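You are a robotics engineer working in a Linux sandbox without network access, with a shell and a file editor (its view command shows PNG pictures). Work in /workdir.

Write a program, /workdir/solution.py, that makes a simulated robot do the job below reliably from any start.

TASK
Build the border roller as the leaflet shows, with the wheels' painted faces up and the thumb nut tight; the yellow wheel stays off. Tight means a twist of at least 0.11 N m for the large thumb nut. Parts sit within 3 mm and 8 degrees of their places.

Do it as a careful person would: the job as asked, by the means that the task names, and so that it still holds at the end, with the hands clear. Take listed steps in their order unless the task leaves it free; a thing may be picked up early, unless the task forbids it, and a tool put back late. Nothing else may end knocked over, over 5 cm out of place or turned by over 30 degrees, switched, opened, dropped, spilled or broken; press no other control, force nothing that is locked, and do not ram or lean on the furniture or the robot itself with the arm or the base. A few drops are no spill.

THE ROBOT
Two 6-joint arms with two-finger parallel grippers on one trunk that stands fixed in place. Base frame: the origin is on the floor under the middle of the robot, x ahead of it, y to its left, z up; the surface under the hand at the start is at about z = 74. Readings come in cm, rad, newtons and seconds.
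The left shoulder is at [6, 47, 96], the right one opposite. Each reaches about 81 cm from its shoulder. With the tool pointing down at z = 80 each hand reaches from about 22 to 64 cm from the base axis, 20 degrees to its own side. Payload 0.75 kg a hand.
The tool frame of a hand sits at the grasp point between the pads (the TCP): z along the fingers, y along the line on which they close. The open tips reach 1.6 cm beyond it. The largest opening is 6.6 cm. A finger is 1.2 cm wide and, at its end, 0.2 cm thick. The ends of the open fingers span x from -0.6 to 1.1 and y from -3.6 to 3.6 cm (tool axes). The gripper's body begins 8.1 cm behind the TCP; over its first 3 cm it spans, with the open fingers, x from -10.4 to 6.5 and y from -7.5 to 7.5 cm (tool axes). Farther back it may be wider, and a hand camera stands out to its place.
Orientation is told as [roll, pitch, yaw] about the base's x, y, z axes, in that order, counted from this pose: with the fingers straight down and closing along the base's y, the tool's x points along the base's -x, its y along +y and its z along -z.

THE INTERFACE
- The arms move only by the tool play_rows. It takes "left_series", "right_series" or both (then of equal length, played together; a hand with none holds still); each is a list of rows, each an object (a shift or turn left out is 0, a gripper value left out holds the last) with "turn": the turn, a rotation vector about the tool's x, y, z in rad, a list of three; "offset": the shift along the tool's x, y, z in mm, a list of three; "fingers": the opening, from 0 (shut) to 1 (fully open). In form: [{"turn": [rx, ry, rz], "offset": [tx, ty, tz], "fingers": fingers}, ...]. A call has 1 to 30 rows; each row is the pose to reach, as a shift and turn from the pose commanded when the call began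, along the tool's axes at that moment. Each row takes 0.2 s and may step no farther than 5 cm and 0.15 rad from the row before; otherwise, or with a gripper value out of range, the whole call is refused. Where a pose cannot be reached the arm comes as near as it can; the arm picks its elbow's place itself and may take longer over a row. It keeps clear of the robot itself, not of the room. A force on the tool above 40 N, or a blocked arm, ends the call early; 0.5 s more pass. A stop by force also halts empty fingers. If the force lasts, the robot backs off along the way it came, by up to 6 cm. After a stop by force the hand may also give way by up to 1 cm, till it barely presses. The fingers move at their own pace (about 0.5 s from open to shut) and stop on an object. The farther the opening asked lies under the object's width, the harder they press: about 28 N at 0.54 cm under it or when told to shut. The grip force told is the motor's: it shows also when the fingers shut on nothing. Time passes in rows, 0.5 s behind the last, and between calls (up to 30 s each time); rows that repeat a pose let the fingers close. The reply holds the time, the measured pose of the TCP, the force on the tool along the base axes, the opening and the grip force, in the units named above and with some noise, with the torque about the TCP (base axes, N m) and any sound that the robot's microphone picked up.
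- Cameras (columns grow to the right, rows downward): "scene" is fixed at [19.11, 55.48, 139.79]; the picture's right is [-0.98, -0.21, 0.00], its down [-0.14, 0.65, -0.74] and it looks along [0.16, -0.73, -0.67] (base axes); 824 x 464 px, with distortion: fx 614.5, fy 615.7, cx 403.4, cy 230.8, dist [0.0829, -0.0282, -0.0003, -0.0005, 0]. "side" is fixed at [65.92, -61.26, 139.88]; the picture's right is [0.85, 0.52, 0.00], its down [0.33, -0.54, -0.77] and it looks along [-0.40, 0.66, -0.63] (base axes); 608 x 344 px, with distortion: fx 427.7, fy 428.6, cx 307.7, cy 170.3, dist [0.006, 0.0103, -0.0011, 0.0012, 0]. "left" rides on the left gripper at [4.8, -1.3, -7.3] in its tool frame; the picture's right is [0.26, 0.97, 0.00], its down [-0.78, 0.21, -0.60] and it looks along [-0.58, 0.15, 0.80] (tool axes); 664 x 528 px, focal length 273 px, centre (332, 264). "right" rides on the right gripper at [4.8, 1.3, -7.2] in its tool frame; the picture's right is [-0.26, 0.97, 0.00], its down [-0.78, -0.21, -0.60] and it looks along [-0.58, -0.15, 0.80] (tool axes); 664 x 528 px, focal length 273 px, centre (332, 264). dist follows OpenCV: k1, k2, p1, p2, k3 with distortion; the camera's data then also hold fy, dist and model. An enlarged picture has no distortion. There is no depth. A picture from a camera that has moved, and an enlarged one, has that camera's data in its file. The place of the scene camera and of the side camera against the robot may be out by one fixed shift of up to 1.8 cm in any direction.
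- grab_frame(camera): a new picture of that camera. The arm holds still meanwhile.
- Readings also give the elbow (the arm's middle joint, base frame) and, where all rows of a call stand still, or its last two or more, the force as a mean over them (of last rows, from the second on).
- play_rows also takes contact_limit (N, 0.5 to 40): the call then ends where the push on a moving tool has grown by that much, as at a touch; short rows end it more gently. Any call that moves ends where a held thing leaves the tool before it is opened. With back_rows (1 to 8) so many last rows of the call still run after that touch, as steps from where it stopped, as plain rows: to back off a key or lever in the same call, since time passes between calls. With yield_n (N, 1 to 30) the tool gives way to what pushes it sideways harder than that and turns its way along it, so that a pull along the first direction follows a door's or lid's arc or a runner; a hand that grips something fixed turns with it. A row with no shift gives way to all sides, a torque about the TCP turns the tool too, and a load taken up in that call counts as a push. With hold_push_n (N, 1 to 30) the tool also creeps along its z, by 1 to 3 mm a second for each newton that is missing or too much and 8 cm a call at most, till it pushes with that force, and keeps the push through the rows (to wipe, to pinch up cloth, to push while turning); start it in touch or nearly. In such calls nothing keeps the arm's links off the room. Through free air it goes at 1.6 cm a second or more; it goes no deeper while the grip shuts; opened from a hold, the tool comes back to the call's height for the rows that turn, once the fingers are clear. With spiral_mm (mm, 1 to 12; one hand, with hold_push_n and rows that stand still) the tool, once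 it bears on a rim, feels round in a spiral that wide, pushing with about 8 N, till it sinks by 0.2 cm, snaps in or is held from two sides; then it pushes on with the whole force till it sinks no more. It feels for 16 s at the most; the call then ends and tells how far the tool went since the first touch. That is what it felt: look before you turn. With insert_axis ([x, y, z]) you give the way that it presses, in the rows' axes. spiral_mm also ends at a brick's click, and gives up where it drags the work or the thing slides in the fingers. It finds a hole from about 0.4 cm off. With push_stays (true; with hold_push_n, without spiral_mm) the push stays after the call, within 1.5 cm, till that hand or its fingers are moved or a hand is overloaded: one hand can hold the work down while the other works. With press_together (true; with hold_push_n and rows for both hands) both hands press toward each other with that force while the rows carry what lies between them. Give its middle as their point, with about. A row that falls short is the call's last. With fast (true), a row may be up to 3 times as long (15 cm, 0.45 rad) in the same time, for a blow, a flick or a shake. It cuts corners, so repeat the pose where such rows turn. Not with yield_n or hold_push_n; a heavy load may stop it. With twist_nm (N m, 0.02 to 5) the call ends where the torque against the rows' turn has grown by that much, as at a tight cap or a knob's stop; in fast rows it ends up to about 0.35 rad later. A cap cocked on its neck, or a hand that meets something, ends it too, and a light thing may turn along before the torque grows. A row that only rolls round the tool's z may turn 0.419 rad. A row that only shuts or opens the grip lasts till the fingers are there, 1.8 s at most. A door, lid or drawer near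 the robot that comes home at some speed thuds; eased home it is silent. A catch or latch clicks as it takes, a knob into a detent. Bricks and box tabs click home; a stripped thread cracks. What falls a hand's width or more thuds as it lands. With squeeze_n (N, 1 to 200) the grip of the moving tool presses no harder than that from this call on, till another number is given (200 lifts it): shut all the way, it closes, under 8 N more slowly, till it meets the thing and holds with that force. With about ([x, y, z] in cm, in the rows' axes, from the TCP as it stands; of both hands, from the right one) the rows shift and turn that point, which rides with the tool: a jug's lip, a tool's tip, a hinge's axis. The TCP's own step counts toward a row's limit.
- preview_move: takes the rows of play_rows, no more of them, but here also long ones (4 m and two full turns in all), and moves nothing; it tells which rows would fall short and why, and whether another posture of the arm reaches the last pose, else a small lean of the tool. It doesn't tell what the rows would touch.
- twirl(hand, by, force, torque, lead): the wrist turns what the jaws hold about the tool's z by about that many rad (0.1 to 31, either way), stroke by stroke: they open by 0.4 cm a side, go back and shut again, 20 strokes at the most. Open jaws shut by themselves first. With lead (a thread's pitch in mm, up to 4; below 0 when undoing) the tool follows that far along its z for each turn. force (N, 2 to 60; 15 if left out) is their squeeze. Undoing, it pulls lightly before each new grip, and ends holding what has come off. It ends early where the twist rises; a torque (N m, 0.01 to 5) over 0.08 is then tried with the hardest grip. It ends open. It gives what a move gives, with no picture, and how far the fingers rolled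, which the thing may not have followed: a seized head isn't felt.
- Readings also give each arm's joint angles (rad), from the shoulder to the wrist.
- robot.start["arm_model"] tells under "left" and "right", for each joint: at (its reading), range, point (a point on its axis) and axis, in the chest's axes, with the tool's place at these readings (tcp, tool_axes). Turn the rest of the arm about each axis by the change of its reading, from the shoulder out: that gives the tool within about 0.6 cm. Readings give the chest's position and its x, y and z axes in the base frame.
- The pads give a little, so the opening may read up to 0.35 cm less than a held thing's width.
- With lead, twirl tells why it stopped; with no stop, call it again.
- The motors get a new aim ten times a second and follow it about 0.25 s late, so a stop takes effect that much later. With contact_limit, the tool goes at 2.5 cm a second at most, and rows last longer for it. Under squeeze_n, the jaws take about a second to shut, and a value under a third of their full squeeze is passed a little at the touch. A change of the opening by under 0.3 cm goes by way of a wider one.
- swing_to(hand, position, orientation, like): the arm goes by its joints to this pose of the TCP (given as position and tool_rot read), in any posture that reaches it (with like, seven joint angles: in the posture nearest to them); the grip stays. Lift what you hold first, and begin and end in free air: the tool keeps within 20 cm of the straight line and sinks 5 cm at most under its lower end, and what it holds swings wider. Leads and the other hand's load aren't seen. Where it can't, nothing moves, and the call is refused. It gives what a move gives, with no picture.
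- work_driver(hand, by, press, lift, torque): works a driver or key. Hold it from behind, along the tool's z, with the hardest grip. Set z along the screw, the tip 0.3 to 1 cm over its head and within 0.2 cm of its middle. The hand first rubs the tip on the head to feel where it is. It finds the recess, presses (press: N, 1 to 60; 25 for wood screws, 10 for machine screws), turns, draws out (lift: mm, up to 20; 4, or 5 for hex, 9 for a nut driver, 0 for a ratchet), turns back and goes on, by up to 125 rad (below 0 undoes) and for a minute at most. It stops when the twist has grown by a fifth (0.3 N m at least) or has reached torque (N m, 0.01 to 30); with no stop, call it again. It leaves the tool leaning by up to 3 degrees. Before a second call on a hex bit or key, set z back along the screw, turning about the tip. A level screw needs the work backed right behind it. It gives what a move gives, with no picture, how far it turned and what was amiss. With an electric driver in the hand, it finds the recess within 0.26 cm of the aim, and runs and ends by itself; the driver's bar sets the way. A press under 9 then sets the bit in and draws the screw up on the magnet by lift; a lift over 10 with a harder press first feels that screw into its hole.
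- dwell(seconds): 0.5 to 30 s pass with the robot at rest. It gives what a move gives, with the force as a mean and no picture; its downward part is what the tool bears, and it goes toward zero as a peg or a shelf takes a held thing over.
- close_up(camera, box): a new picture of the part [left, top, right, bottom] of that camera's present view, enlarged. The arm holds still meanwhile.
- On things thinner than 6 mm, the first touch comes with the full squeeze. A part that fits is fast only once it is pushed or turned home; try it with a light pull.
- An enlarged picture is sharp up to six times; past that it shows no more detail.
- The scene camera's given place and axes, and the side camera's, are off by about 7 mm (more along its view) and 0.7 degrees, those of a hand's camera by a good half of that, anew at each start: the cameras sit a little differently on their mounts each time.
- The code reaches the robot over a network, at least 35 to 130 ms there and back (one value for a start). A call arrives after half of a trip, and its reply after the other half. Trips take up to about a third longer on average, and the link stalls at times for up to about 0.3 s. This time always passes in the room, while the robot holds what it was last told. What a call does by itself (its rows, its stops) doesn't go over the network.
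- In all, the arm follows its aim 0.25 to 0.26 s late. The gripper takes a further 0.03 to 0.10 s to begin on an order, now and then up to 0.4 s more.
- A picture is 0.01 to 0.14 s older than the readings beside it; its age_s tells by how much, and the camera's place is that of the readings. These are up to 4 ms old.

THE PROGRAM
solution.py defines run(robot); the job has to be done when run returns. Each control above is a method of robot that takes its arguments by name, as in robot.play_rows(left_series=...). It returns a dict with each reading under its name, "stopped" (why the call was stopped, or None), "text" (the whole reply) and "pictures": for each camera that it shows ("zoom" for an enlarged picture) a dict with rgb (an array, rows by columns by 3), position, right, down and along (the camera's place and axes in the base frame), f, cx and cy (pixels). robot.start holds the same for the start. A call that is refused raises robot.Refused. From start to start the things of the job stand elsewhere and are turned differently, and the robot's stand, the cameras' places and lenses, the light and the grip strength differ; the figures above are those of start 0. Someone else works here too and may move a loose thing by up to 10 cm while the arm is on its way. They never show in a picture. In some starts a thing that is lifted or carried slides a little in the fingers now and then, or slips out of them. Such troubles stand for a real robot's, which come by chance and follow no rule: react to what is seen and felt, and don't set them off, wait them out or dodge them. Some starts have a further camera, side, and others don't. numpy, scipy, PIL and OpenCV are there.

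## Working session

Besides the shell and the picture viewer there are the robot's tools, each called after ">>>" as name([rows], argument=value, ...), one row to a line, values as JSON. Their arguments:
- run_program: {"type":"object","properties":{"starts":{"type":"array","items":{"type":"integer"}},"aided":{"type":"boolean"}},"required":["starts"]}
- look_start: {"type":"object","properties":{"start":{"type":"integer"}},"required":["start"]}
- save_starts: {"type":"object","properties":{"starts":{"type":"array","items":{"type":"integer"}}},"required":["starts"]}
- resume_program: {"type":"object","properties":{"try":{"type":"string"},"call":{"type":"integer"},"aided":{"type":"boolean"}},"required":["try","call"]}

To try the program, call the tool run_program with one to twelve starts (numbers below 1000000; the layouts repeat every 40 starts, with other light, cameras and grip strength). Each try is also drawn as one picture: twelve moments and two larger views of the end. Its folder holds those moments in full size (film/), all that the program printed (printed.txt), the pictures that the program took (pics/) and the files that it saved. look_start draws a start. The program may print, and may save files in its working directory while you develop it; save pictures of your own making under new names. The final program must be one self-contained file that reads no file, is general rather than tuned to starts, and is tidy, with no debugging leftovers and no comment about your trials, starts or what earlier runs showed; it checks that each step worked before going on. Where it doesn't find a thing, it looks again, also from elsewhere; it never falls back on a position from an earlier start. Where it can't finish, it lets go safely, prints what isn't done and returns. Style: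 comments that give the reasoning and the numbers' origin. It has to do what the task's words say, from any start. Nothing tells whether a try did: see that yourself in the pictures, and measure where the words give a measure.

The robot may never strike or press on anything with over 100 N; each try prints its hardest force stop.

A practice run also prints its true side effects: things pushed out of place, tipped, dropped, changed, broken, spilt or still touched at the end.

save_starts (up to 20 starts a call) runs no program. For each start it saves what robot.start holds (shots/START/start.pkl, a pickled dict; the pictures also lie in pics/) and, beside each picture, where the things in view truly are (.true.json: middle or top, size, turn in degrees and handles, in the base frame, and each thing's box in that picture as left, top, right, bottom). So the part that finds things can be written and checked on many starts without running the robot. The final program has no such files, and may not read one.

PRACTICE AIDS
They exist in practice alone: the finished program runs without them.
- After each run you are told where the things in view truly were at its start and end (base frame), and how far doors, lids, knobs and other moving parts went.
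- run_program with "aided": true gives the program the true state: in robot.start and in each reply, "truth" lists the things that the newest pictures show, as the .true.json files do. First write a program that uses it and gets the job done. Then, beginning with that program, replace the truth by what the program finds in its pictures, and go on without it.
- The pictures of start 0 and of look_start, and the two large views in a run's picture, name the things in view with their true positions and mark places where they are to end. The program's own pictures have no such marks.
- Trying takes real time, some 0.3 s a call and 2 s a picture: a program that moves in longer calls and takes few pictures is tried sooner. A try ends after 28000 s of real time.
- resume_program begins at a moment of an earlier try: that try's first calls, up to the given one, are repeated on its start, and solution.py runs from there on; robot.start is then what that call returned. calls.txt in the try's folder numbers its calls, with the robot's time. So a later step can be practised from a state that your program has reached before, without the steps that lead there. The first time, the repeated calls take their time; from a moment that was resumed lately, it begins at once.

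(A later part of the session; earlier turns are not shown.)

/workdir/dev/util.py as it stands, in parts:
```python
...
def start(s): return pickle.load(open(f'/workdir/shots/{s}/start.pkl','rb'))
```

>>> run_program(starts=[0], aided=true)

```text
start 0: the program ran to its end; ended at 64 s after 69 calls; force stops 0; side effects: none; picture: runs/004_start0/film.png
truly, at the start (base frame, cm): roller handle middle [30.0, -5.8, 79.1], turned -156.0 degrees; black spacer middle [45.2, -4.9, 74.4], turned -81.0 degrees; blue wave wheel middle [46.6, 6.9, 74.8], turned -94.0 degrees; black spacer middle [39.8, -27.9, 74.4], turned 20.0 degrees; green tree wheel middle [30.1, -19.4, 74.8], turned 174.0 degrees; black spacer middle [27.6, -25.6, 74.4], turned 26.0 degrees; red hill wheel middle [35.7, 10.4, 74.8], turned -150.0 degrees; large thumb nut middle [20.5, 6.7, 74.7], turned 47.0 degrees; blue globe segment middle [22.4, -35.3, 79.9], turned -90.0 degrees; red globe segment middle [30.6, -35.3, 79.9], turned -90.0 degrees; yellow road wheel middle [45.7, -12.0, 74.8], turned -129.0 degrees; green globe segment middle [38.8, -35.3, 79.9], turned -90.0 degrees; drying board middle [34.7, -35.0, 74.9], turned -90.0 degrees; purple globe segment middle [47.0, -35.3, 79.9], turned -90.0 degrees; leaflet middle [66.4, -2.6, 87.3], turned -91.0 degrees
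truly, at the end (base frame, cm): roller handle middle [30.0, -5.8, 79.1], turned -156.0 degrees; black spacer middle [45.2, -4.9, 74.4], turned -81.0 degrees; blue wave wheel middle [46.6, 6.9, 74.8], turned -94.0 degrees; black spacer middle [39.8, -27.9, 74.4], turned 20.0 degrees; green tree wheel middle [30.1, -19.4, 74.8], turned 174.0 degrees; black spacer middle [27.6, -25.6, 74.4], turned 26.0 degrees; red hill wheel middle [35.7, 10.4, 74.8], turned -150.0 degrees; large thumb nut middle [20.5, 6.7, 74.7], turned 47.0 degrees; yellow road wheel middle [45.7, -12.0, 74.8], turned -129.0 degrees; leaflet middle [66.4, -2.6, 87.3], turned -91.0 degrees; model hut middle [38.8, 42.8, 75.3], turned 180.0 degrees; blue globe segment middle [22.4, -35.3, 79.9], turned -90.0 degrees; red globe segment middle [30.6, -35.3, 79.9], turned -90.0 degrees; green globe segment middle [38.8, -35.3, 79.9], turned -90.0 degrees; lighthouse tower middle [40.8, 48.4, 76.2], turned -175.0 degrees; drying board middle [34.7, -35.0, 74.9], turned -90.0 degrees
.  0.  0.  0.  0. -2.  0.] [4.5, -5.1, 2.7] 29.9
[0, -1.5, 0] [0.1 0.1 0.1] [0. 0. 0. 2. 0. 0. 0.] [1.7, -0.3, 1.3] 30.7
[0, -1.5, 0] [ 0.1 -0.9  0.1] [1. 0. 0. 0. 0. 0. 2.] [-0.1, 2.1, 1.2] 31.5
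[0, -1.5, 0] [ 0.5 -1.8  0. ] [4. 0. 0. 0. 0. 0. 4.] [0.5, -0.5, 1.9] 32.3
[0, -1.5, 0] [-0.3 -0.8  0.1] [2. 0. 0. 0. 0. 0. 1.] [-0.5, 2.2, 1.2] 33.1
[0, -1.5, 0] [ 0.3 -1.6  0.3] [3. 0. 0. 0. 0. 0. 4.] [1.2, -0.9, 1.7] 34.1
[0, -1.5, 0] [ 0.1 -1.8 -0.1] [4. 0. 0. 0. 0. 0. 5.] [1.5, -1.9, 1.4] 34.9
[0, -1.5, 0] [ 0.3 -1.4 -0. ] [3. 0. 0. 0. 0. 0. 2.] [-3.9, 5.8, -0.8] 35.7
[0, -1.5, 0] [ 0.3 -2.3  0.1] [4. 0. 0. 0. 0. 0. 5.] [-2.8, 3.5, 0.6] 36.5
[0, -1.5, 0] [ 0.3 -1.3 -0.2] [3. 0. 0. 0. 0. 0. 2.] [-4.5, 6.4, -0.7] 37.3
[0, 0, 1.5] [-0.4 -0.1 -0. ] [ 0.  0.  0.  0.  0. -2.  0.] [0.1, 2.0, 3.2] 38.1
[0, 0, 1.5] [-0.9 -0.1  0.4] [ 0.  2.  0.  0.  0. -1.  0.] [-0.8, 2.0, 2.9] 39.0
[0, 0, 1.5] [-0.6 -0.4  0.1] [ 2.  0.  0.  0.  0. -6.  1.] [3.6, -3.9, 4.3] 39.8
[0, 0, 1.5] [ 0.3 -0.1  1.4] [ 0.  0.  0.  5.  0. -7.  0.] [3.5, -3.4, 4.4] 40.6
[0, 0, 1.5] [-0.  -0.3  1.4] [ 0.  0.  0.  4.  0. -5.  0.] [2.9, -2.6, 5.9] 41.4
[0, 0, 1.5] [ 0.2 -0.1  0.3] [0. 0. 0. 2. 0. 0. 0.] [3.7, -2.0, 5.1] 42.2
[0, 0, 1.5] [-0.1  0.1  0.4] [ 0.  0.  0.  0.  0. -3.  0.] [2.1, -3.1, 5.1] 43.0
[0, 0, 1.5] [-0.4 -0.4  2.3] [ 0.  3.  0.  3.  0. -7.  0.] [2.4, -2.3, 5.0] 43.8
[0, 0, 1.5] [-0.1  0.1  1. ] [ 0.  0.  0.  2.  0. -4.  0.] [2.7, -2.1, 5.0] 44.6
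[0, 0, 1.5] [-0.2 -0.1  1.7] [ 0.  4.  0.  0.  0. -2.  0.] [1.6, -1.6, 5.1] 45.4
[0, 0, -1.5] [ 0.1 -0.   0.3] [0. 0. 0. 2. 0. 0. 0.] [-1.5, 1.9, 2.4] 46.2
[0, 0, -1.5] [ 0.1 -0.1  0.1] [0. 0. 0. 0. 0. 0. 0.] [-1.8, 2.8, 1.4] 47.0
[0, 0, -1.5] [1.1 0.3 0.2] [0. 1. 0. 0. 0. 6. 0.] [-3.4, 3.5, 0.3] 47.8
[0, 0, -1.5] [ 0.6 -0.   0. ] [0. 0. 0. 0. 0. 1. 0.] [-5.1, 6.3, -1.4] 48.9
[0, 0, -1.5] [ 1.1 -0.1 -0.3] [ 0.  0.  0. -2.  0.  7.  0.] [-6.7, 10.7, -2.6] 49.7
[0, 0, -1.5] [ 0.   0.  -0.1] [0. 0. 0. 0. 0. 2. 0.] [-2.9, 4.5, -2.3] 50.5
[0, 0, -1.5] [ 0.5  0.1 -0.1] [0. 0. 0. 0. 0. 4. 0.] [-6.2, 7.5, -3.1] 51.3
[0, 0, -1.5] [ 0.2  0.2 -0.2] [ 0.  0.  0. -2.  0.  1.  0.] [-4.2, 5.3, -2.8] 52.1
[0, 0, -1.5] [ 0.6  0.1 -0.5] [ 0.  0.  0. -2.  0.  7.  0.] [-7.0, 8.1, -4.1] 52.9
[0, 0, -1.5] [ 0.6  0.1 -0.3] [ 0.  0.  0. -1.  0.  4.  0.] [-5.0, 7.0, -4.6] 53.8
[34.71, 10.38, 90.6] [0.005, 0.031, -0.799]
[34.76, 10.35, 90.68] [0.005, 0.03, -0.8]
[34.78, 10.33, 90.73] [0.005, 0.028, -0.8]
[34.77, 10.33, 90.75] [0.005, 0.026, -0.799]
72.01056170463562
```

```bash
cd /workdir; ls runs; ls runs/*start0/ runs/*start0/pics | head -40
```

```text
003_start3
003_start6
003_start9
004_start0
runs/004_start0/:
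calls.txt
film
film.png
log.pkl
pics
printed.txt
solution.py

runs/004_start0/pics:
000_left.json
000_left.png
000_right.json
000_right.png
000_scene.json
000_scene.png
000_side.json
000_side.png
003_left.json
003_left.png
```

```bash
cd /workdir; head -c 9000 runs/004_start0/printed.txt
```

```text
['Refused', '_answer', '_n', 'start']
clock: 1.6
left_position: [28.08, 7.34, 99.87]
left_tool_rot: [0.014, 0.005, -0.002]
left_ft_force: [4.5, -8.4, 5.6]
left_moment: [0.19, 0.21, 0.03]
left_grip_width: 6.62
left_grasp_force: 0.0
left_joint angles: [1.063, 0.347, 0.0, 1.302, -0.002, 1.508, 1.061]
left_elbow: [13.87, 33.48, 122.26]
right_position: [26.39, -12.04, 107.26]
right_tool_rot: [-0.008, 0.005, 0.004]
right_ft_force: [0.4, 1.7, 1.5]
right_moment: [-0.19, 0.15, 0.02]
right_grip_width: 6.59
right_grasp_force: 0.1
right_joint angles: [1.044, 0.164, 0.0, 1.319, 0.0, 1.667, 1.038]
right_elbow: [11.33, -37.91, 124.65]
left joints allow a turn about the tool's z of: [4.014, -1.92]
chest position: [-0.01, -0.0, 96.0]
chest axes: [[1.0, 0.0, 0.0], [0.0, 1.0, 0.0], [0.0, 0.0, 1.0]] ['stopped', 'text', 'clock', 'left_position', 'left_tool_rot', 'left_ft_force', 'left_moment', 'left_grip_width', 'left_grasp_force', 'left_joint angles', 'left_elbow', 'right_position', 'right_tool_rot', 'right_ft_force', 'right_moment', 'right_grip_width', 'right_grasp_force', 'right_joint angles', 'right_elbow', "left joints allow a turn about the tool's z of", 'chest position', 'chest axes', 'truth', 'pictures'] [] 1.850113868713379
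{'stopped': None, 'text': 'left hand would fall short: row 1 (row 1: the arm is stretched; short by 26.5 cm and 0.0 rad; no clear posture reaches the last pose from here)', 'left hand would fall short': 'row 1 (row 1: the arm is stretched; short by 26.5 cm and 0.0 rad; no clear posture reaches the last pose from here)'} 0.29161953926086426
taken ['stopped', 'text', 'taken', 'truth', 'pictures'] ['left'] 1.3176820278167725
clock: 3.4
left_position: [28.07, 7.34, 99.8]
left_tool_rot: [0.016, 0.005, -0.002]
left_ft_force: [3.7, -6.6, 4.3]
left_mean force: [4.02, -6.81, 4.81]
left_moment: [0.17, 0.21, -0.04]
left_grip_width: 6.62
left_grasp_force: 0.0
left_joint angles: [1.063, 0.347, 0.0, 1.304, -0.002, 1.506, 1.061]
left_elbow: [13.87, 33.48, 122.26]
right_position: [26.39, -12.04, 107.25]
right_tool_rot: [-0.008, 0.005, 0.004]
right_ft_force: [0.7, 1.2, 1.1]
right_mean force: [0.83, 1.39, 1.19]
right_moment: [-0.21, 0.11, 0.0]
right_grip_width: 6.59
right_grasp_force: 0.0
right_joint angles: [1.044, 0.164, 0.0, 1.319, 0.0, 1.667, 1.038]
right_elbow: [11.33, -37.91, 124.65]
chest position: [-0.01, -0.0, 96.0]
chest axes: [[1.0, 0.0, 0.0], [0.0, 1.0, 0.0], [0.0, 0.0, 1.0]] ['stopped', 'text', 'clock', 'left_position', 'left_tool_rot', 'left_ft_force', 'left_mean force', 'left_moment', 'left_grip_width', 'left_grasp_force', 'left_joint angles', 'left_elbow', 'right_position', 'right_tool_rot', 'right_ft_force', 'right_mean force', 'right_moment', 'right_grip_width', 'right_grasp_force', 'right_joint angles', 'right_elbow', 'chest position', 'chest axes', 'truth', 'pictures'] [] 1.3406522274017334
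clock: 4.9
left_position: [34.84, 9.88, 91.9]
left_tool_rot: [0.002, 0.009, -0.797]
left_ft_force: [1.9, -3.1, 5.2]
left_moment: [0.17, 0.18, 0.05]
left_grip_width: 6.62
left_grasp_force: 0.1
left_joint angles: [0.911, 0.45, 0.0, 1.408, -0.002, 1.292, 0.113]
left_elbow: [17.23, 32.11, 120.36]
right_position: [26.39, -12.03, 107.25]
right_tool_rot: [-0.007, 0.005, 0.004]
right_ft_force: [0.9, 1.9, 1.1]
right_moment: [-0.18, 0.14, 0.01]
right_grip_width: 6.59
right_grasp_force: 0.0
right_joint angles: [1.044, 0.164, 0.0, 1.319, 0.0, 1.667, 1.038]
right_elbow: [11.33, -37.91, 124.65]
chest position: [-0.01, -0.0, 96.0]
chest axes: [[1.0, 0.0, 0.0], [0.0, 1.0, 0.0], [0.0, 0.0, 1.0]] ['stopped', 'text', 'clock', 'left_position', 'left_tool_rot', 'left_ft_force', 'left_moment', 'left_grip_width', 'left_grasp_force', 'left_joint angles', 'left_elbow', 'right_position', 'right_tool_rot', 'right_ft_force', 'right_moment', 'right_grip_width', 'right_grasp_force', 'right_joint angles', 'right_elbow', 'chest position', 'chest axes', 'truth', 'pictures'] [] 1.4664247035980225
[1.5, 0, 0] [0.8 0.5 1.5] [-2.  0.  0.  6.  0. -2. -1.] [3.1, -4.5, 5.5] 5.7
[1.5, 0, 0] [1.6 0.2 2.1] [ 0.  0.  0.  7.  0. -4.  0.] [3.5, -4.8, 4.5] 6.5
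[1.5, 0, 0] [1.7 0.3 2.6] [ 0.  0.  0.  8.  0. -3.  0.] [5.5, -6.6, 2.9] 7.3
[1.5, 0, 0] [2.5 0.3 3.4] [ 0.  0.  0. 13.  0. -4.  0.] [6.8, -8.4, 1.8] 8.1
[1.5, 0, 0] [0.1 0.1 0.2] [ 0.  0.  0.  0.  0. -1.  0.] [7.1, -8.2, 1.8] 8.9
[1.5, 0, 0] [3.  0.2 3.8] [ 0.  0.  0. 14.  0. -4.  0.] [9.2, -11.5, 0.7] 9.7
[1.5, 0, 0] [0.9 0.3 1.6] [ 0.  0.  0.  5.  0. -3.  0.] [8.7, -12.3, 0.9] 10.6
[1.5, 0, 0] [1.9 0.1 2.1] [ 0.  0.  0.  9.  0. -4.  0.] [11.1, -12.9, -0.3] 11.4
[1.5, 0, 0] [2.  0.3 1.5] [ 0. -1.  0.  8.  0. -3.  0.] [11.0, -14.3, -1.0] 12.2
[1.5, 0, 0] [1.8 0.3 0.6] [ 0. -6.  0. 11.  0. -4.  0.] [10.6, -14.2, -0.9] 12.9
[-1.5, 0, 0] [ 0.1 -0.  -0.1] [ 0. -1.  0.  2.  0.  0.  0.] [4.3, -5.6, -3.6] 13.8
[-1.5, 0, 0] [-0.1 -0.1 -0.2] [ 0.  0.  0. -2.  0.  0.  0.] [-0.6, -0.5, -5.0] 14.6
[-1.5, 0, 0] [-1.  -0.3 -0.9] [ 0.  0.  0. -2.  0.  0.  0.] [-4.2, 4.1, -6.4] 15.4
[-1.5, 0, 0] [-2.2 -0.  -2.9] [  0.   0.   0. -10.   0.   4.   0.] [-5.5, 6.9, -5.1] 16.2
[-1.5, 0, 0] [-1.5 -0.3 -2.5] [ 0.  0.  0. -7.  0.  3.  0.] [-6.0, 7.6, -4.7] 17.0
[-1.5, 0, 0] [-1.4 -0.1 -1.9] [ 0.  0.  0. -9.  0.  4.  0.] [-6.7, 8.7, -3.9] 17.8
[-1.5, 0, 0] [-1.6 -0.2 -1.9] [ 0.  0.  0. -5.  0.  0.  0.] [-8.3, 10.5, -3.6] 18.6
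[-1.5, 0, 0] [-2.  -0.2 -3.1] [  0.   0.   0. -13.   0.   7.   0.] [-8.9, 13.5, -2.1] 19.4
[-1.5, 0, 0] [-1.3 -0.1 -0.3] [ 0.  3.  0. -7.  0.  3.  0.] [-9.6, 12.1, -2.1] 20.2
[-1.5, 0, 0] [-2.2  0.1 -0.4] [  0.   5.   0. -10.   0.   4.   0.] [-10.1, 11.8, -2.6] 21.0
[0, 1.5, 0] [-0.6  0.6 -0.1] [-1.  2.  0. -2.  0.  0. -2.] [-10.3, 12.6, -2.3] 21.8
[0, 1.5, 0] [-0.3  1.4 -0.1] [-4.  0.  0.  0.  0.  0. -4.] [-4.5, 4.7, 0.9] 22.6
[0, 1.5, 0] [-0.1  1.4 -0.1] [-2.  0.  0. -2.  0.  0. -3.] [-4.9, 5.0, 0.6] 23.4
[0, 1.5, 0] [-0.1  2.   0.1] [-5.  0.  0.  0.  0.  1. -4.] [-3.9, 4.9, 0.1] 24.2
[0, 1.5, 0] [-0.5  1.6  0.1] [-3.  0.  0.  0.  0.  0. -3.] [-4.0, 4.2, 0.2] 25.1
[0, 1.5, 0] [-0.1  1.8  0.1] [-4.  0.  0.  0.  0.  0. -3.] [-4.1, 4.3, -1.0] 25.8
[0, 1.5, 0] [-0.3  0.9 -0.1] [-2.  2.  0.  0.  0.  0. -4.] [-2.1, 2.0, 0.5] 26.6
[0, 1.5, 0] [-0.1  1.6  0.2] [-3.  0.  0.  0.  0.  0. -3.] [-4.9, 3.5, -0.5] 27.4
[0, 1.5, 0] [-0.5  1.5 -0.1] [-4.  0.  0.  0.  0. -1. -4.] [-0.5, -1.1, 2.2] 28.2
[0, 1.5, 0] [-0.1  1.   0.3] [-1.  0.  0.  0.  0. -2. -2.] [1.8, -4.0, 1.7] 29.1
[0, -1.5, 0] [-0.2  0.1  0.2] [ 0.  0.  0.  0.  0. -2.  0.] [4.5, -5.1, 2.7] 29.9
[0, -1.5, 0] [0.1 0.1 0.1] [0. 0. 0. 2. 0. 0. 0.] [1.7, -0.3, 1.3] 30.7
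[0, -1.5, 0] [ 0.1 -0.9  0.1] [1. 0. 0. 0. 0. 0. 2.] [-0.1, 2.1, 1.2] 31.5
[0, -1.5, 0] [ 0.5 -1.8  0. ] [4. 0. 0. 0. 0. 0. 4.] [0.5, -0.5, 1.9] 32.3
[0, -1.5, 0] [-0.3 -0.8  0.1] [2. 0. 0. 0. 0. 0. 1.] [-0.5, 2.2, 1.2] 33.1
[0, -1.5, 0] [ 0.3 -1.6  0.3] [3. 0. 0. 0. 0. 0. 4.] [1.2, -0.9, 1.7] 34.1
[0, -1.5, 0] [ 0.1 -1.8 -0.1] [4. 0. 0. 0. 0. 0. 5.] [1.5, -1.9, 1.4] 34.9
[0, -1.5, 0] [ 0.3 -1.4 -0. ] [3. 0. 0. 0. 0. 0. 2.] [-3.9, 5.8, -0.8] 35.7
[0, -1.5, 0] [ 0.3 -2.3  0.1] [4. 0. 0. 0. 0. 0. 5.] [-2.8, 3.5, 0.6] 36.5
[0, -1.5, 0] [ 0.3 -1.3 -0.2] [3. 0. 0. 0. 0. 0. 2.] [-4.5, 6.4, -0.7] 37.3
[0, 0, 1.5] [-0.4 -0.1 -0. ] [ 0.  0.  0.  0.  0. -2.  0.] [0.1, 2.0, 3.2] 38.1
[0, 0, 1.5] [-0.9 -0.1  0.4] [ 0.  2.  0.  0.  0. -1.  0.] [-0.8, 2.0, 2.9] 39.0
[0, 0, 1.5] [-0.6 -0.4  0.1] [ 2.  0.  0.  0.  0. -6.  1.] [3.6, -3.9, 4.3] 39.8
[0, 0, 1.5] [ 0.3 -0.1  1.4] [ 0.  0.  0.  5.  0. -7.  0.] [3.5, -3.4, 4.4] 40.6
[0, 0, 1.5] [-0.  -0.3  1.4] [ 0.  0.  0.  4.  0. -5.  0.] [2.9, -2.6, 5.9] 41.4
[0, 0, 1.5] [ 0.2 -0.1  0.3] [0. 0. 0. 2. 0. 0. 0.] [3.7, -2.0, 5.1] 42.2
[0, 0, 1.5] [-0.1  0.1  0.4] [ 0.  0.  0.  0.  0. -3.  0.] [2.1, -3.1, 5.1] 43.0
[0, 0, 1.5] [-0.4 -0.4  2.3] [ 0.  3.  0.  3.  0. -7.  0.] [2.4, -2.3, 5.0] 43.8
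[0, 0, 1.5] [-0.1  0.1  1. ] [ 0.  0.  0.  2.  0. -4.  0.] [2.7, -2.1, 5.0] 44.6
[0, 0, 1.5] [-0.2 -0.1  1.7] [ 0.  4.  0.  0.  0. -2.  0.] [1.6, -1.6, 5.1] 45.4
[0, 0, -1.5] [ 0.1 -0.   0.3] [0. 0. 0. 2. 0. 0. 0.] [-1.5, 1.9, 2.4] 46.2
[0, 0, -1.5] [ 0.1 -0.1  0.1] [0. 0. 0. 0. 0. 0. 0.] [-1.8, 2.8, 1.4] 47.0
[0, 0, -1.5] [1.1 0.3 0.2] [0. 1. 0. 0. 0. 6. 0.] [-3.4, 3.5, 0.3] 47.8
[0, 0, -1.5] [ 0.6 -0.   0. ] [0. 0. 0. 0. 0. 1. 0.] [-5.1, 6.3, -1.4] 48.9
[0, 0, -1.5] [ 1.1 -0.1 -0.3] [ 0.  0.  0. -2.  0.  7.  0.] [-6.7, 10.7, -2.6] 49.7
[0, 0, -1.5] [ 0.   0.  -0.1] [0. 0. 0. 0. 0. 2. 0.] [-2.9, 4.5, -2.3] 50.5
[0, 0, -1.5] [ 0.5  0.1 -0.1] [0. 0. 0. 0. 0. 4. 0.] [-6.2, 7.5, -3.1] 51.3
[0, 0, -1.5] [ 0.2  0.2 -0.2] [ 0.  0.  0. -2.  0.  1.  0.] [-4.2, 5.3, -2.8] 52.1
[0, 0, -1.5] [ 0.6  0.1 -0.5] [ 0.  0.  0. -2.  0.  7.  0.] [-7.0, 8.1, -4.1] 52.9
[0, 0, -1.5] [ 0.6  0.1 -0.3] [ 0.  0.  0. -1.  0.  4.  0.] [-5.0, 7.0, -4.6] 53.8
[34.71, 10.38, 90.6] [0.005, 0.031, -0.799]
[34.76, 10.35, 90.68] [0.005, 0.03, -0.8]
[34.78, 10.33, 90.73] [0.005, 0.028, -0.8]
[34.77, 10.33, 90.75] [0.005, 0.026, -0.799]
72.01056170463562
```

View /workdir/runs/004_start0/film.png

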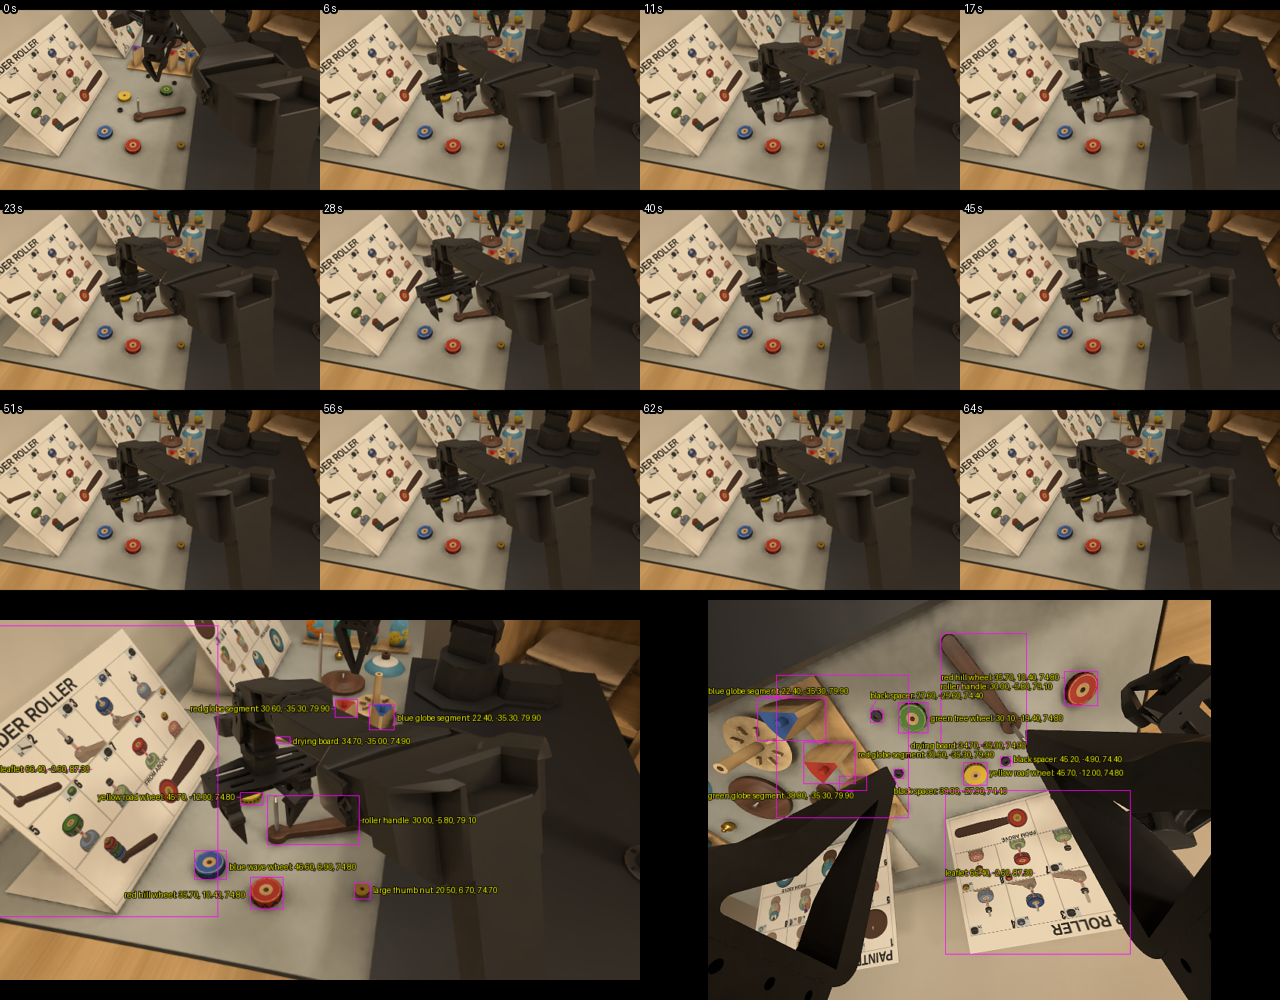

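```bash
cd /workdir; cat > dev/kin.py <<'E'
import numpy as np
from scipy.spatial.transform import Rotation as Rot
R0=np.diag([-1.,1,-1])
J=[0,1,3,4,5,6]
def rv(v): return Rot.from_rotvec(v).as_matrix()
def lg(R): return Rot.from_matrix(R).as_rotvec()
def pose(r,h): return np.array(r[h+'_position'],float), Rot.from_euler('xyz',r[h+'_tool_rot']).as_matrix()@R0
def rpy(R): return Rot.from_matrix(R@R0).as_euler('xyz')
class Kin:
    def __init__(s,start,h):
        m=start['arm_model'][h]
        C=np.array(start['chest axes'],float).T; c=np.array(start['chest position'],float)
        s.at=np.array(m['at'])[J]; s.rng=np.array(m['range'])[J]
        s.pt=np.array(m['point'])[J]@C.T+c
        s.ax=np.array(m['axis'])[J]@C.T; s.ax/=np.linalg.norm(s.ax,axis=1)[:,None]
        s.p=C@np.array(m['tcp'])+c; s.R=Rot.from_matrix(C@np.array(m['tool_axes']).T).as_matrix()
    def fk(s,q,jac=False):
        R=np.eye(3);t=np.zeros(3);P=[];A=[]
        Rs=Rot.from_rotvec(s.ax*(q-s.at)[:,None]).as_matrix()
        for i in range(6):
            P.append(R@s.pt[i]+t);A.append(R@s.ax[i])
            t=t+R@(s.pt[i]-Rs[i]@s.pt[i]);R=R@Rs[i]
        p=R@s.p+t;Rt=R@s.R
        if not jac: return p,Rt
        A=np.array(A);P=np.array(P)
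        return p,Rt,np.vstack([np.cross(A,p-P).T,A.T]),P,A
    def ik(s,p,R,q,n=40):
        q=np.array(q,float)
        for _ in range(n):
            pp,RR,Jm,_,_=s.fk(q,True)
            e=np.r_[p-pp,20*lg(R@RR.T)]
            if np.linalg.norm(e)<1e-4: break
            Jm[3:]*=20
            d=np.linalg.solve(Jm.T@Jm+0.05*np.eye(6),Jm.T@e)
            q=np.clip(q+d*min(1,0.3/np.abs(d).max()),s.rng[:,0],s.rng[:,1])
        return q,np.linalg.norm(e)
E
cat > dev/exp2.py <<'E'
import pickle,time
def run(robot):
    log=[]
    st=robot.start
    K={h:Kin(st,h) for h in('left','right')}
    cmd={}
    n=[0]
    def keep(tag,r,**kw):
        n[0]+=1
        log.append(dict(n=n[0],tag=tag,r={k:v for k,v in r.items() if k not in('pictures','text')},cam={c:{k:v for k,v in p.items() if k!='rgb'} for c,p in r.get('pictures',{}).items()},cmd=dict(cmd),**kw))
        return r
    def Rof(h,p,yaw,lean,side=0):
        sh=K[h].pt[1];a=np.arctan2(p[1]-sh[1],p[0]-sh[0])
        return rv([0,0,a])@rv([0,-lean,0])@rv([side,0,0])@rv([0,0,yaw])@R0
    def swing(h,p,R):
        try:
            r=robot.swing_to(hand=h,position=list(map(float,p)),orientation=list(map(float,rpy(R))))
        except robot.Refused as e:
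            n[0]+=1;print('refused',h,p,e);return None
        cmd[h]=(np.array(p,float),R);return keep('swing',r,h=h)
    t=time.time()
    park={'left':[28,32,104],'right':[28,-22,104]}
    for h in park: swing(h,park[h],Rof(h,park[h],0,0))
    for h,sg in(('left',1),('right',-1)):
        for p,yaw,lean in [([30,12,102],0,-.4),([32,8,98],0,-.1),([36,3,92],0,0),([36,3,92],1.2,0),([36,3,92],-1.2,0),([36,3,92],2.5,0.1),([36,3,92],-2.5,0.1),([42,3,92],2.9,0.45),([36,20,94],0,0),([25,20,96],-sg*1.0,0),([26,3,92],sg*1,0),([44,12,95],0,-0.1),([36,3,92],0,0)]:
            p=[p[0],sg*p[1],p[2]]
            r=swing(h,p,Rof(h,p,yaw,lean))
            if r is None: continue
            keep('pic',robot.grab_frame(camera=h),h=h)
        swing(h,park[h],Rof(h,park[h],0,0))
    print('t',time.time()-t)
    for h,sg in(('left',1),('right',-1)):
        p=[48,sg*14,92];r=swing(h,p,Rof(h,p,0,0))
    q0={h:K[h].ik(*cmd[h],np.array(r[h+'_joint angles'])[J])[0] for h in K}
    seq=list(range(5,45,5))+list(range(35,-45,-5))+list(range(-35,5,5))+[30,-30,30,-30,0]
    for s in seq:
        kw={}
        for h in K:
            p,R=K[h].fk(q0[h]+s*1e-3*np.array([.5,1,-1,1,1,1]))
            pc,Rc=cmd[h]
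            kw[h+'_series']=[{'offset':list(map(float,Rc.T@(p-pc)*10)),'turn':list(map(float,lg(Rc.T@R)))}]
            cmd[h]=(p,R)
        try: r=keep('step',robot.play_rows(**kw),s=s)
        except robot.Refused as e: print(e);break
    print('t',time.time()-t)
    pickle.dump(log,open('log.pkl','wb'))
E
cat dev/kin.py dev/exp2.py > solution.py
```

```text
(no output)
```

>>> run_program(starts=[1,20,22])

```text
start 1: the program ran to its end; ended at 107 s after 95 calls; force stops 0; side effects: none; picture: runs/005_start1/film.png
truly, at the start (base frame, cm): roller handle middle [29.1, -2.5, 79.1], turned -168.0 degrees; black spacer middle [36.4, 22.5, 74.4], turned -176.0 degrees; blue wave wheel middle [26.6, 11.6, 74.8], turned -114.0 degrees; black spacer middle [41.6, 22.5, 74.4], turned -121.0 degrees; green tree wheel middle [43.0, -19.4, 74.8], turned 126.0 degrees; black spacer middle [45.1, 0.9, 74.4], turned 92.0 degrees; red hill wheel middle [43.3, 12.2, 74.8], turned -27.0 degrees; large thumb nut middle [19.6, -10.5, 74.7], turned -16.0 degrees; red globe segment middle [30.6, -30.3, 79.9], turned -90.0 degrees; green globe segment middle [38.8, -30.3, 79.9], turned -90.0 degrees; blue globe segment middle [22.4, -30.3, 79.9], turned -90.0 degrees; purple globe segment middle [47.0, -30.3, 79.9], turned -90.0 degrees; yellow road wheel middle [45.7, -7.0, 74.8], turned -129.0 degrees; drying board middle [34.7, -30.0, 74.9], turned -90.0 degrees; globe pillar middle [38.2, -40.5, 84.0], turned 180.0 degrees; south cap middle [24.7, -43.0, 79.3], turned -90.0 degrees
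truly, at the end (base frame, cm): roller handle middle [29.1, -2.5, 79.1], turned -168.0 degrees; black spacer middle [36.4, 22.5, 74.4], turned -176.0 degrees; blue wave wheel middle [26.6, 11.6, 74.8], turned -114.0 degrees; black spacer middle [41.6, 22.5, 74.4], turned -121.0 degrees; green tree wheel middle [43.0, -19.4, 74.8], turned 126.0 degrees; black spacer middle [45.1, 0.9, 74.4], turned 92.0 degrees; red hill wheel middle [43.3, 12.2, 74.8], turned -27.0 degrees; large thumb nut middle [19.6, -10.5, 74.7], turned -16.0 degrees; yellow road wheel middle [45.7, -7.0, 74.8], turned -129.0 degrees; purple globe segment middle [47.0, -30.3, 79.9], turned -90.0 degrees; green globe segment middle [38.8, -30.3, 79.9], turned -90.0 degrees; leaflet middle [67.7, -1.3, 87.3], turned -82.0 degrees; drying board middle [34.7, -30.0, 74.9], turned -90.0 degrees; red globe segment middle [30.6, -30.3, 79.9], turned -90.0 degrees; globe pillar middle [38.2, -40.5, 84.0], turned 180.0 degrees; blue globe segment middle [22.4, -30.3, 79.9], turned -90.0 degrees
t 111.6049313545227
t 158.8513433933258

start 20: the program ran to its end; ended at 102 s after 95 calls; force stops 0; side effects: none; picture: runs/005_start20/film.png
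truly, at the start (base frame, cm): roller handle middle [32.3, 3.9, 79.1], turned 151.0 degrees; black spacer middle [41.1, 14.3, 74.4], turned -16.0 degrees; blue wave wheel middle [55.7, 13.9, 74.8], turned -108.0 degrees; black spacer middle [49.2, 19.1, 74.4], turned -116.0 degrees; green tree wheel middle [31.7, -10.1, 74.8], turned -138.0 degrees; black spacer middle [40.0, -5.8, 74.4], turned -42.0 degrees; red hill wheel middle [28.7, 29.2, 74.8], turned 48.0 degrees; large thumb nut middle [47.7, 29.9, 74.7], turned -78.0 degrees; red globe segment middle [35.6, -20.3, 79.9], turned -90.0 degrees; blue globe segment middle [27.4, -20.3, 79.9], turned -90.0 degrees; green globe segment middle [43.8, -20.3, 79.9], turned -90.0 degrees; drying board middle [39.7, -20.0, 74.9], turned -90.0 degrees; yellow road wheel middle [50.7, 3.0, 74.8], turned -129.0 degrees; purple globe segment middle [52.0, -20.3, 79.9], turned -90.0 degrees; globe pillar middle [43.2, -30.5, 84.0], turned 180.0 degrees; south cap middle [29.7, -33.0, 79.3], turned -90.0 degrees
truly, at the end (base frame, cm): roller handle middle [32.3, 3.9, 79.1], turned 151.0 degrees; black spacer middle [41.1, 14.3, 74.4], turned -16.0 degrees; blue wave wheel middle [55.7, 13.9, 74.8], turned -108.0 degrees; black spacer middle [49.2, 19.1, 74.4], turned -116.0 degrees; green tree wheel middle [31.7, -10.1, 74.8], turned -138.0 degrees; black spacer middle [40.0, -5.8, 74.4], turned -42.0 degrees; red hill wheel middle [28.7, 29.2, 74.8], turned 48.0 degrees; large thumb nut middle [47.7, 29.9, 74.7], turned -78.0 degrees; green globe segment middle [43.8, -20.3, 79.9], turned -90.0 degrees; purple globe segment middle [52.0, -20.3, 79.9], turned -90.0 degrees; red globe segment middle [35.6, -20.3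, 79.9], turned -90.0 degrees; drying board middle [39.7, -20.0, 74.9], turned -90.0 degrees; yellow road wheel middle [50.7, 3.0, 74.8], turned -129.0 degrees; globe pillar middle [43.2, -30.5, 84.0], turned 180.0 degrees; blue globe segment middle [27.4, -20.3, 79.9], turned -90.0 degrees; leaflet middle [73.5, 6.2, 87.3], turned -81.0 degrees
t 107.64118242263794
t 151.3657567501068

start 22: the program ran to its end; ended at 104 s after 95 calls; force stops 0; side effects: none; picture: runs/005_start22/film.png
truly, at the start (base frame, cm): roller handle middle [31.5, -4.5, 79.1], turned -155.0 degrees; black spacer middle [20.8, 12.8, 74.4], turned 71.0 degrees; blue wave wheel middle [48.0, -1.3, 74.8], turned -34.0 degrees; black spacer middle [45.0, 18.4, 74.4], turned 16.0 degrees; green tree wheel middle [27.7, -16.2, 74.8], turned -46.0 degrees; black spacer middle [38.2, 7.0, 74.4], turned -110.0 degrees; red hill wheel middle [27.8, 8.5, 74.8], turned 33.0 degrees; large thumb nut middle [31.3, 17.8, 74.7], turned -45.0 degrees; green globe segment middle [38.8, -35.3, 79.9], turned -90.0 degrees; purple globe segment middle [47.0, -35.3, 79.9], turned -90.0 degrees; red globe segment middle [30.6, -35.3, 79.9], turned -90.0 degrees; drying board middle [34.7, -35.0, 74.9], turned -90.0 degrees; yellow road wheel middle [45.7, -12.0, 74.8], turned -129.0 degrees; blue globe segment middle [22.4, -35.3, 79.9], turned -90.0 degrees; globe pillar middle [38.2, -45.5, 84.0], turned -180.0 degrees; leaflet middle [64.8, -5.7, 87.3], turned -93.0 degrees
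truly, at the end (base frame, cm): roller handle middle [31.5, -4.5, 79.1], turned -155.0 degrees; black spacer middle [20.8, 12.8, 74.4], turned 71.0 degrees; blue wave wheel middle [48.0, -1.3, 74.8], turned -34.0 degrees; black spacer middle [45.0, 18.4, 74.4], turned 16.0 degrees; green tree wheel middle [27.7, -16.2, 74.8], turned -46.0 degrees; black spacer middle [38.2, 7.0, 74.4], turned -110.0 degrees; red hill wheel middle [27.8, 8.5, 74.8], turned 33.0 degrees; large thumb nut middle [31.3, 17.8, 74.7], turned -45.0 degrees; yellow road wheel middle [45.7, -12.0, 74.8], turned -129.0 degrees; leaflet middle [64.8, -5.7, 87.3], turned -93.0 degrees; purple globe segment middle [47.0, -35.3, 79.9], turned -90.0 degrees; green globe segment middle [38.8, -35.3, 79.9], turned -90.0 degrees; drying board middle [34.7, -35.0, 74.9], turned -90.0 degrees; red globe segment middle [30.6, -35.3, 79.9], turned -90.0 degrees; model hut middle [38.8, 42.8, 75.3], turned 180.0 degrees; globe pillar middle [38.2, -45.5, 84.0], turned -180.0 degrees
t 110.14112687110901
t 155.58603954315186
```

```bash
cd /workdir; ls runs; ls -la --time-style=full-iso runs/005*/log.pkl
```

```text
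003_start3
003_start6
003_start9
004_start0
005_start1
005_start20
005_start22
-rw-r--r-- 1 agent agent 99992 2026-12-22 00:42:27.354428671 +0000 runs/005_start1/log.pkl
-rw-r--r-- 1 agent agent 99992 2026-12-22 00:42:19.162429039 +0000 runs/005_start20/log.pkl
-rw-r--r-- 1 agent agent 99992 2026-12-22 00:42:23.027063450 +0000 runs/005_start22/log.pkl
```

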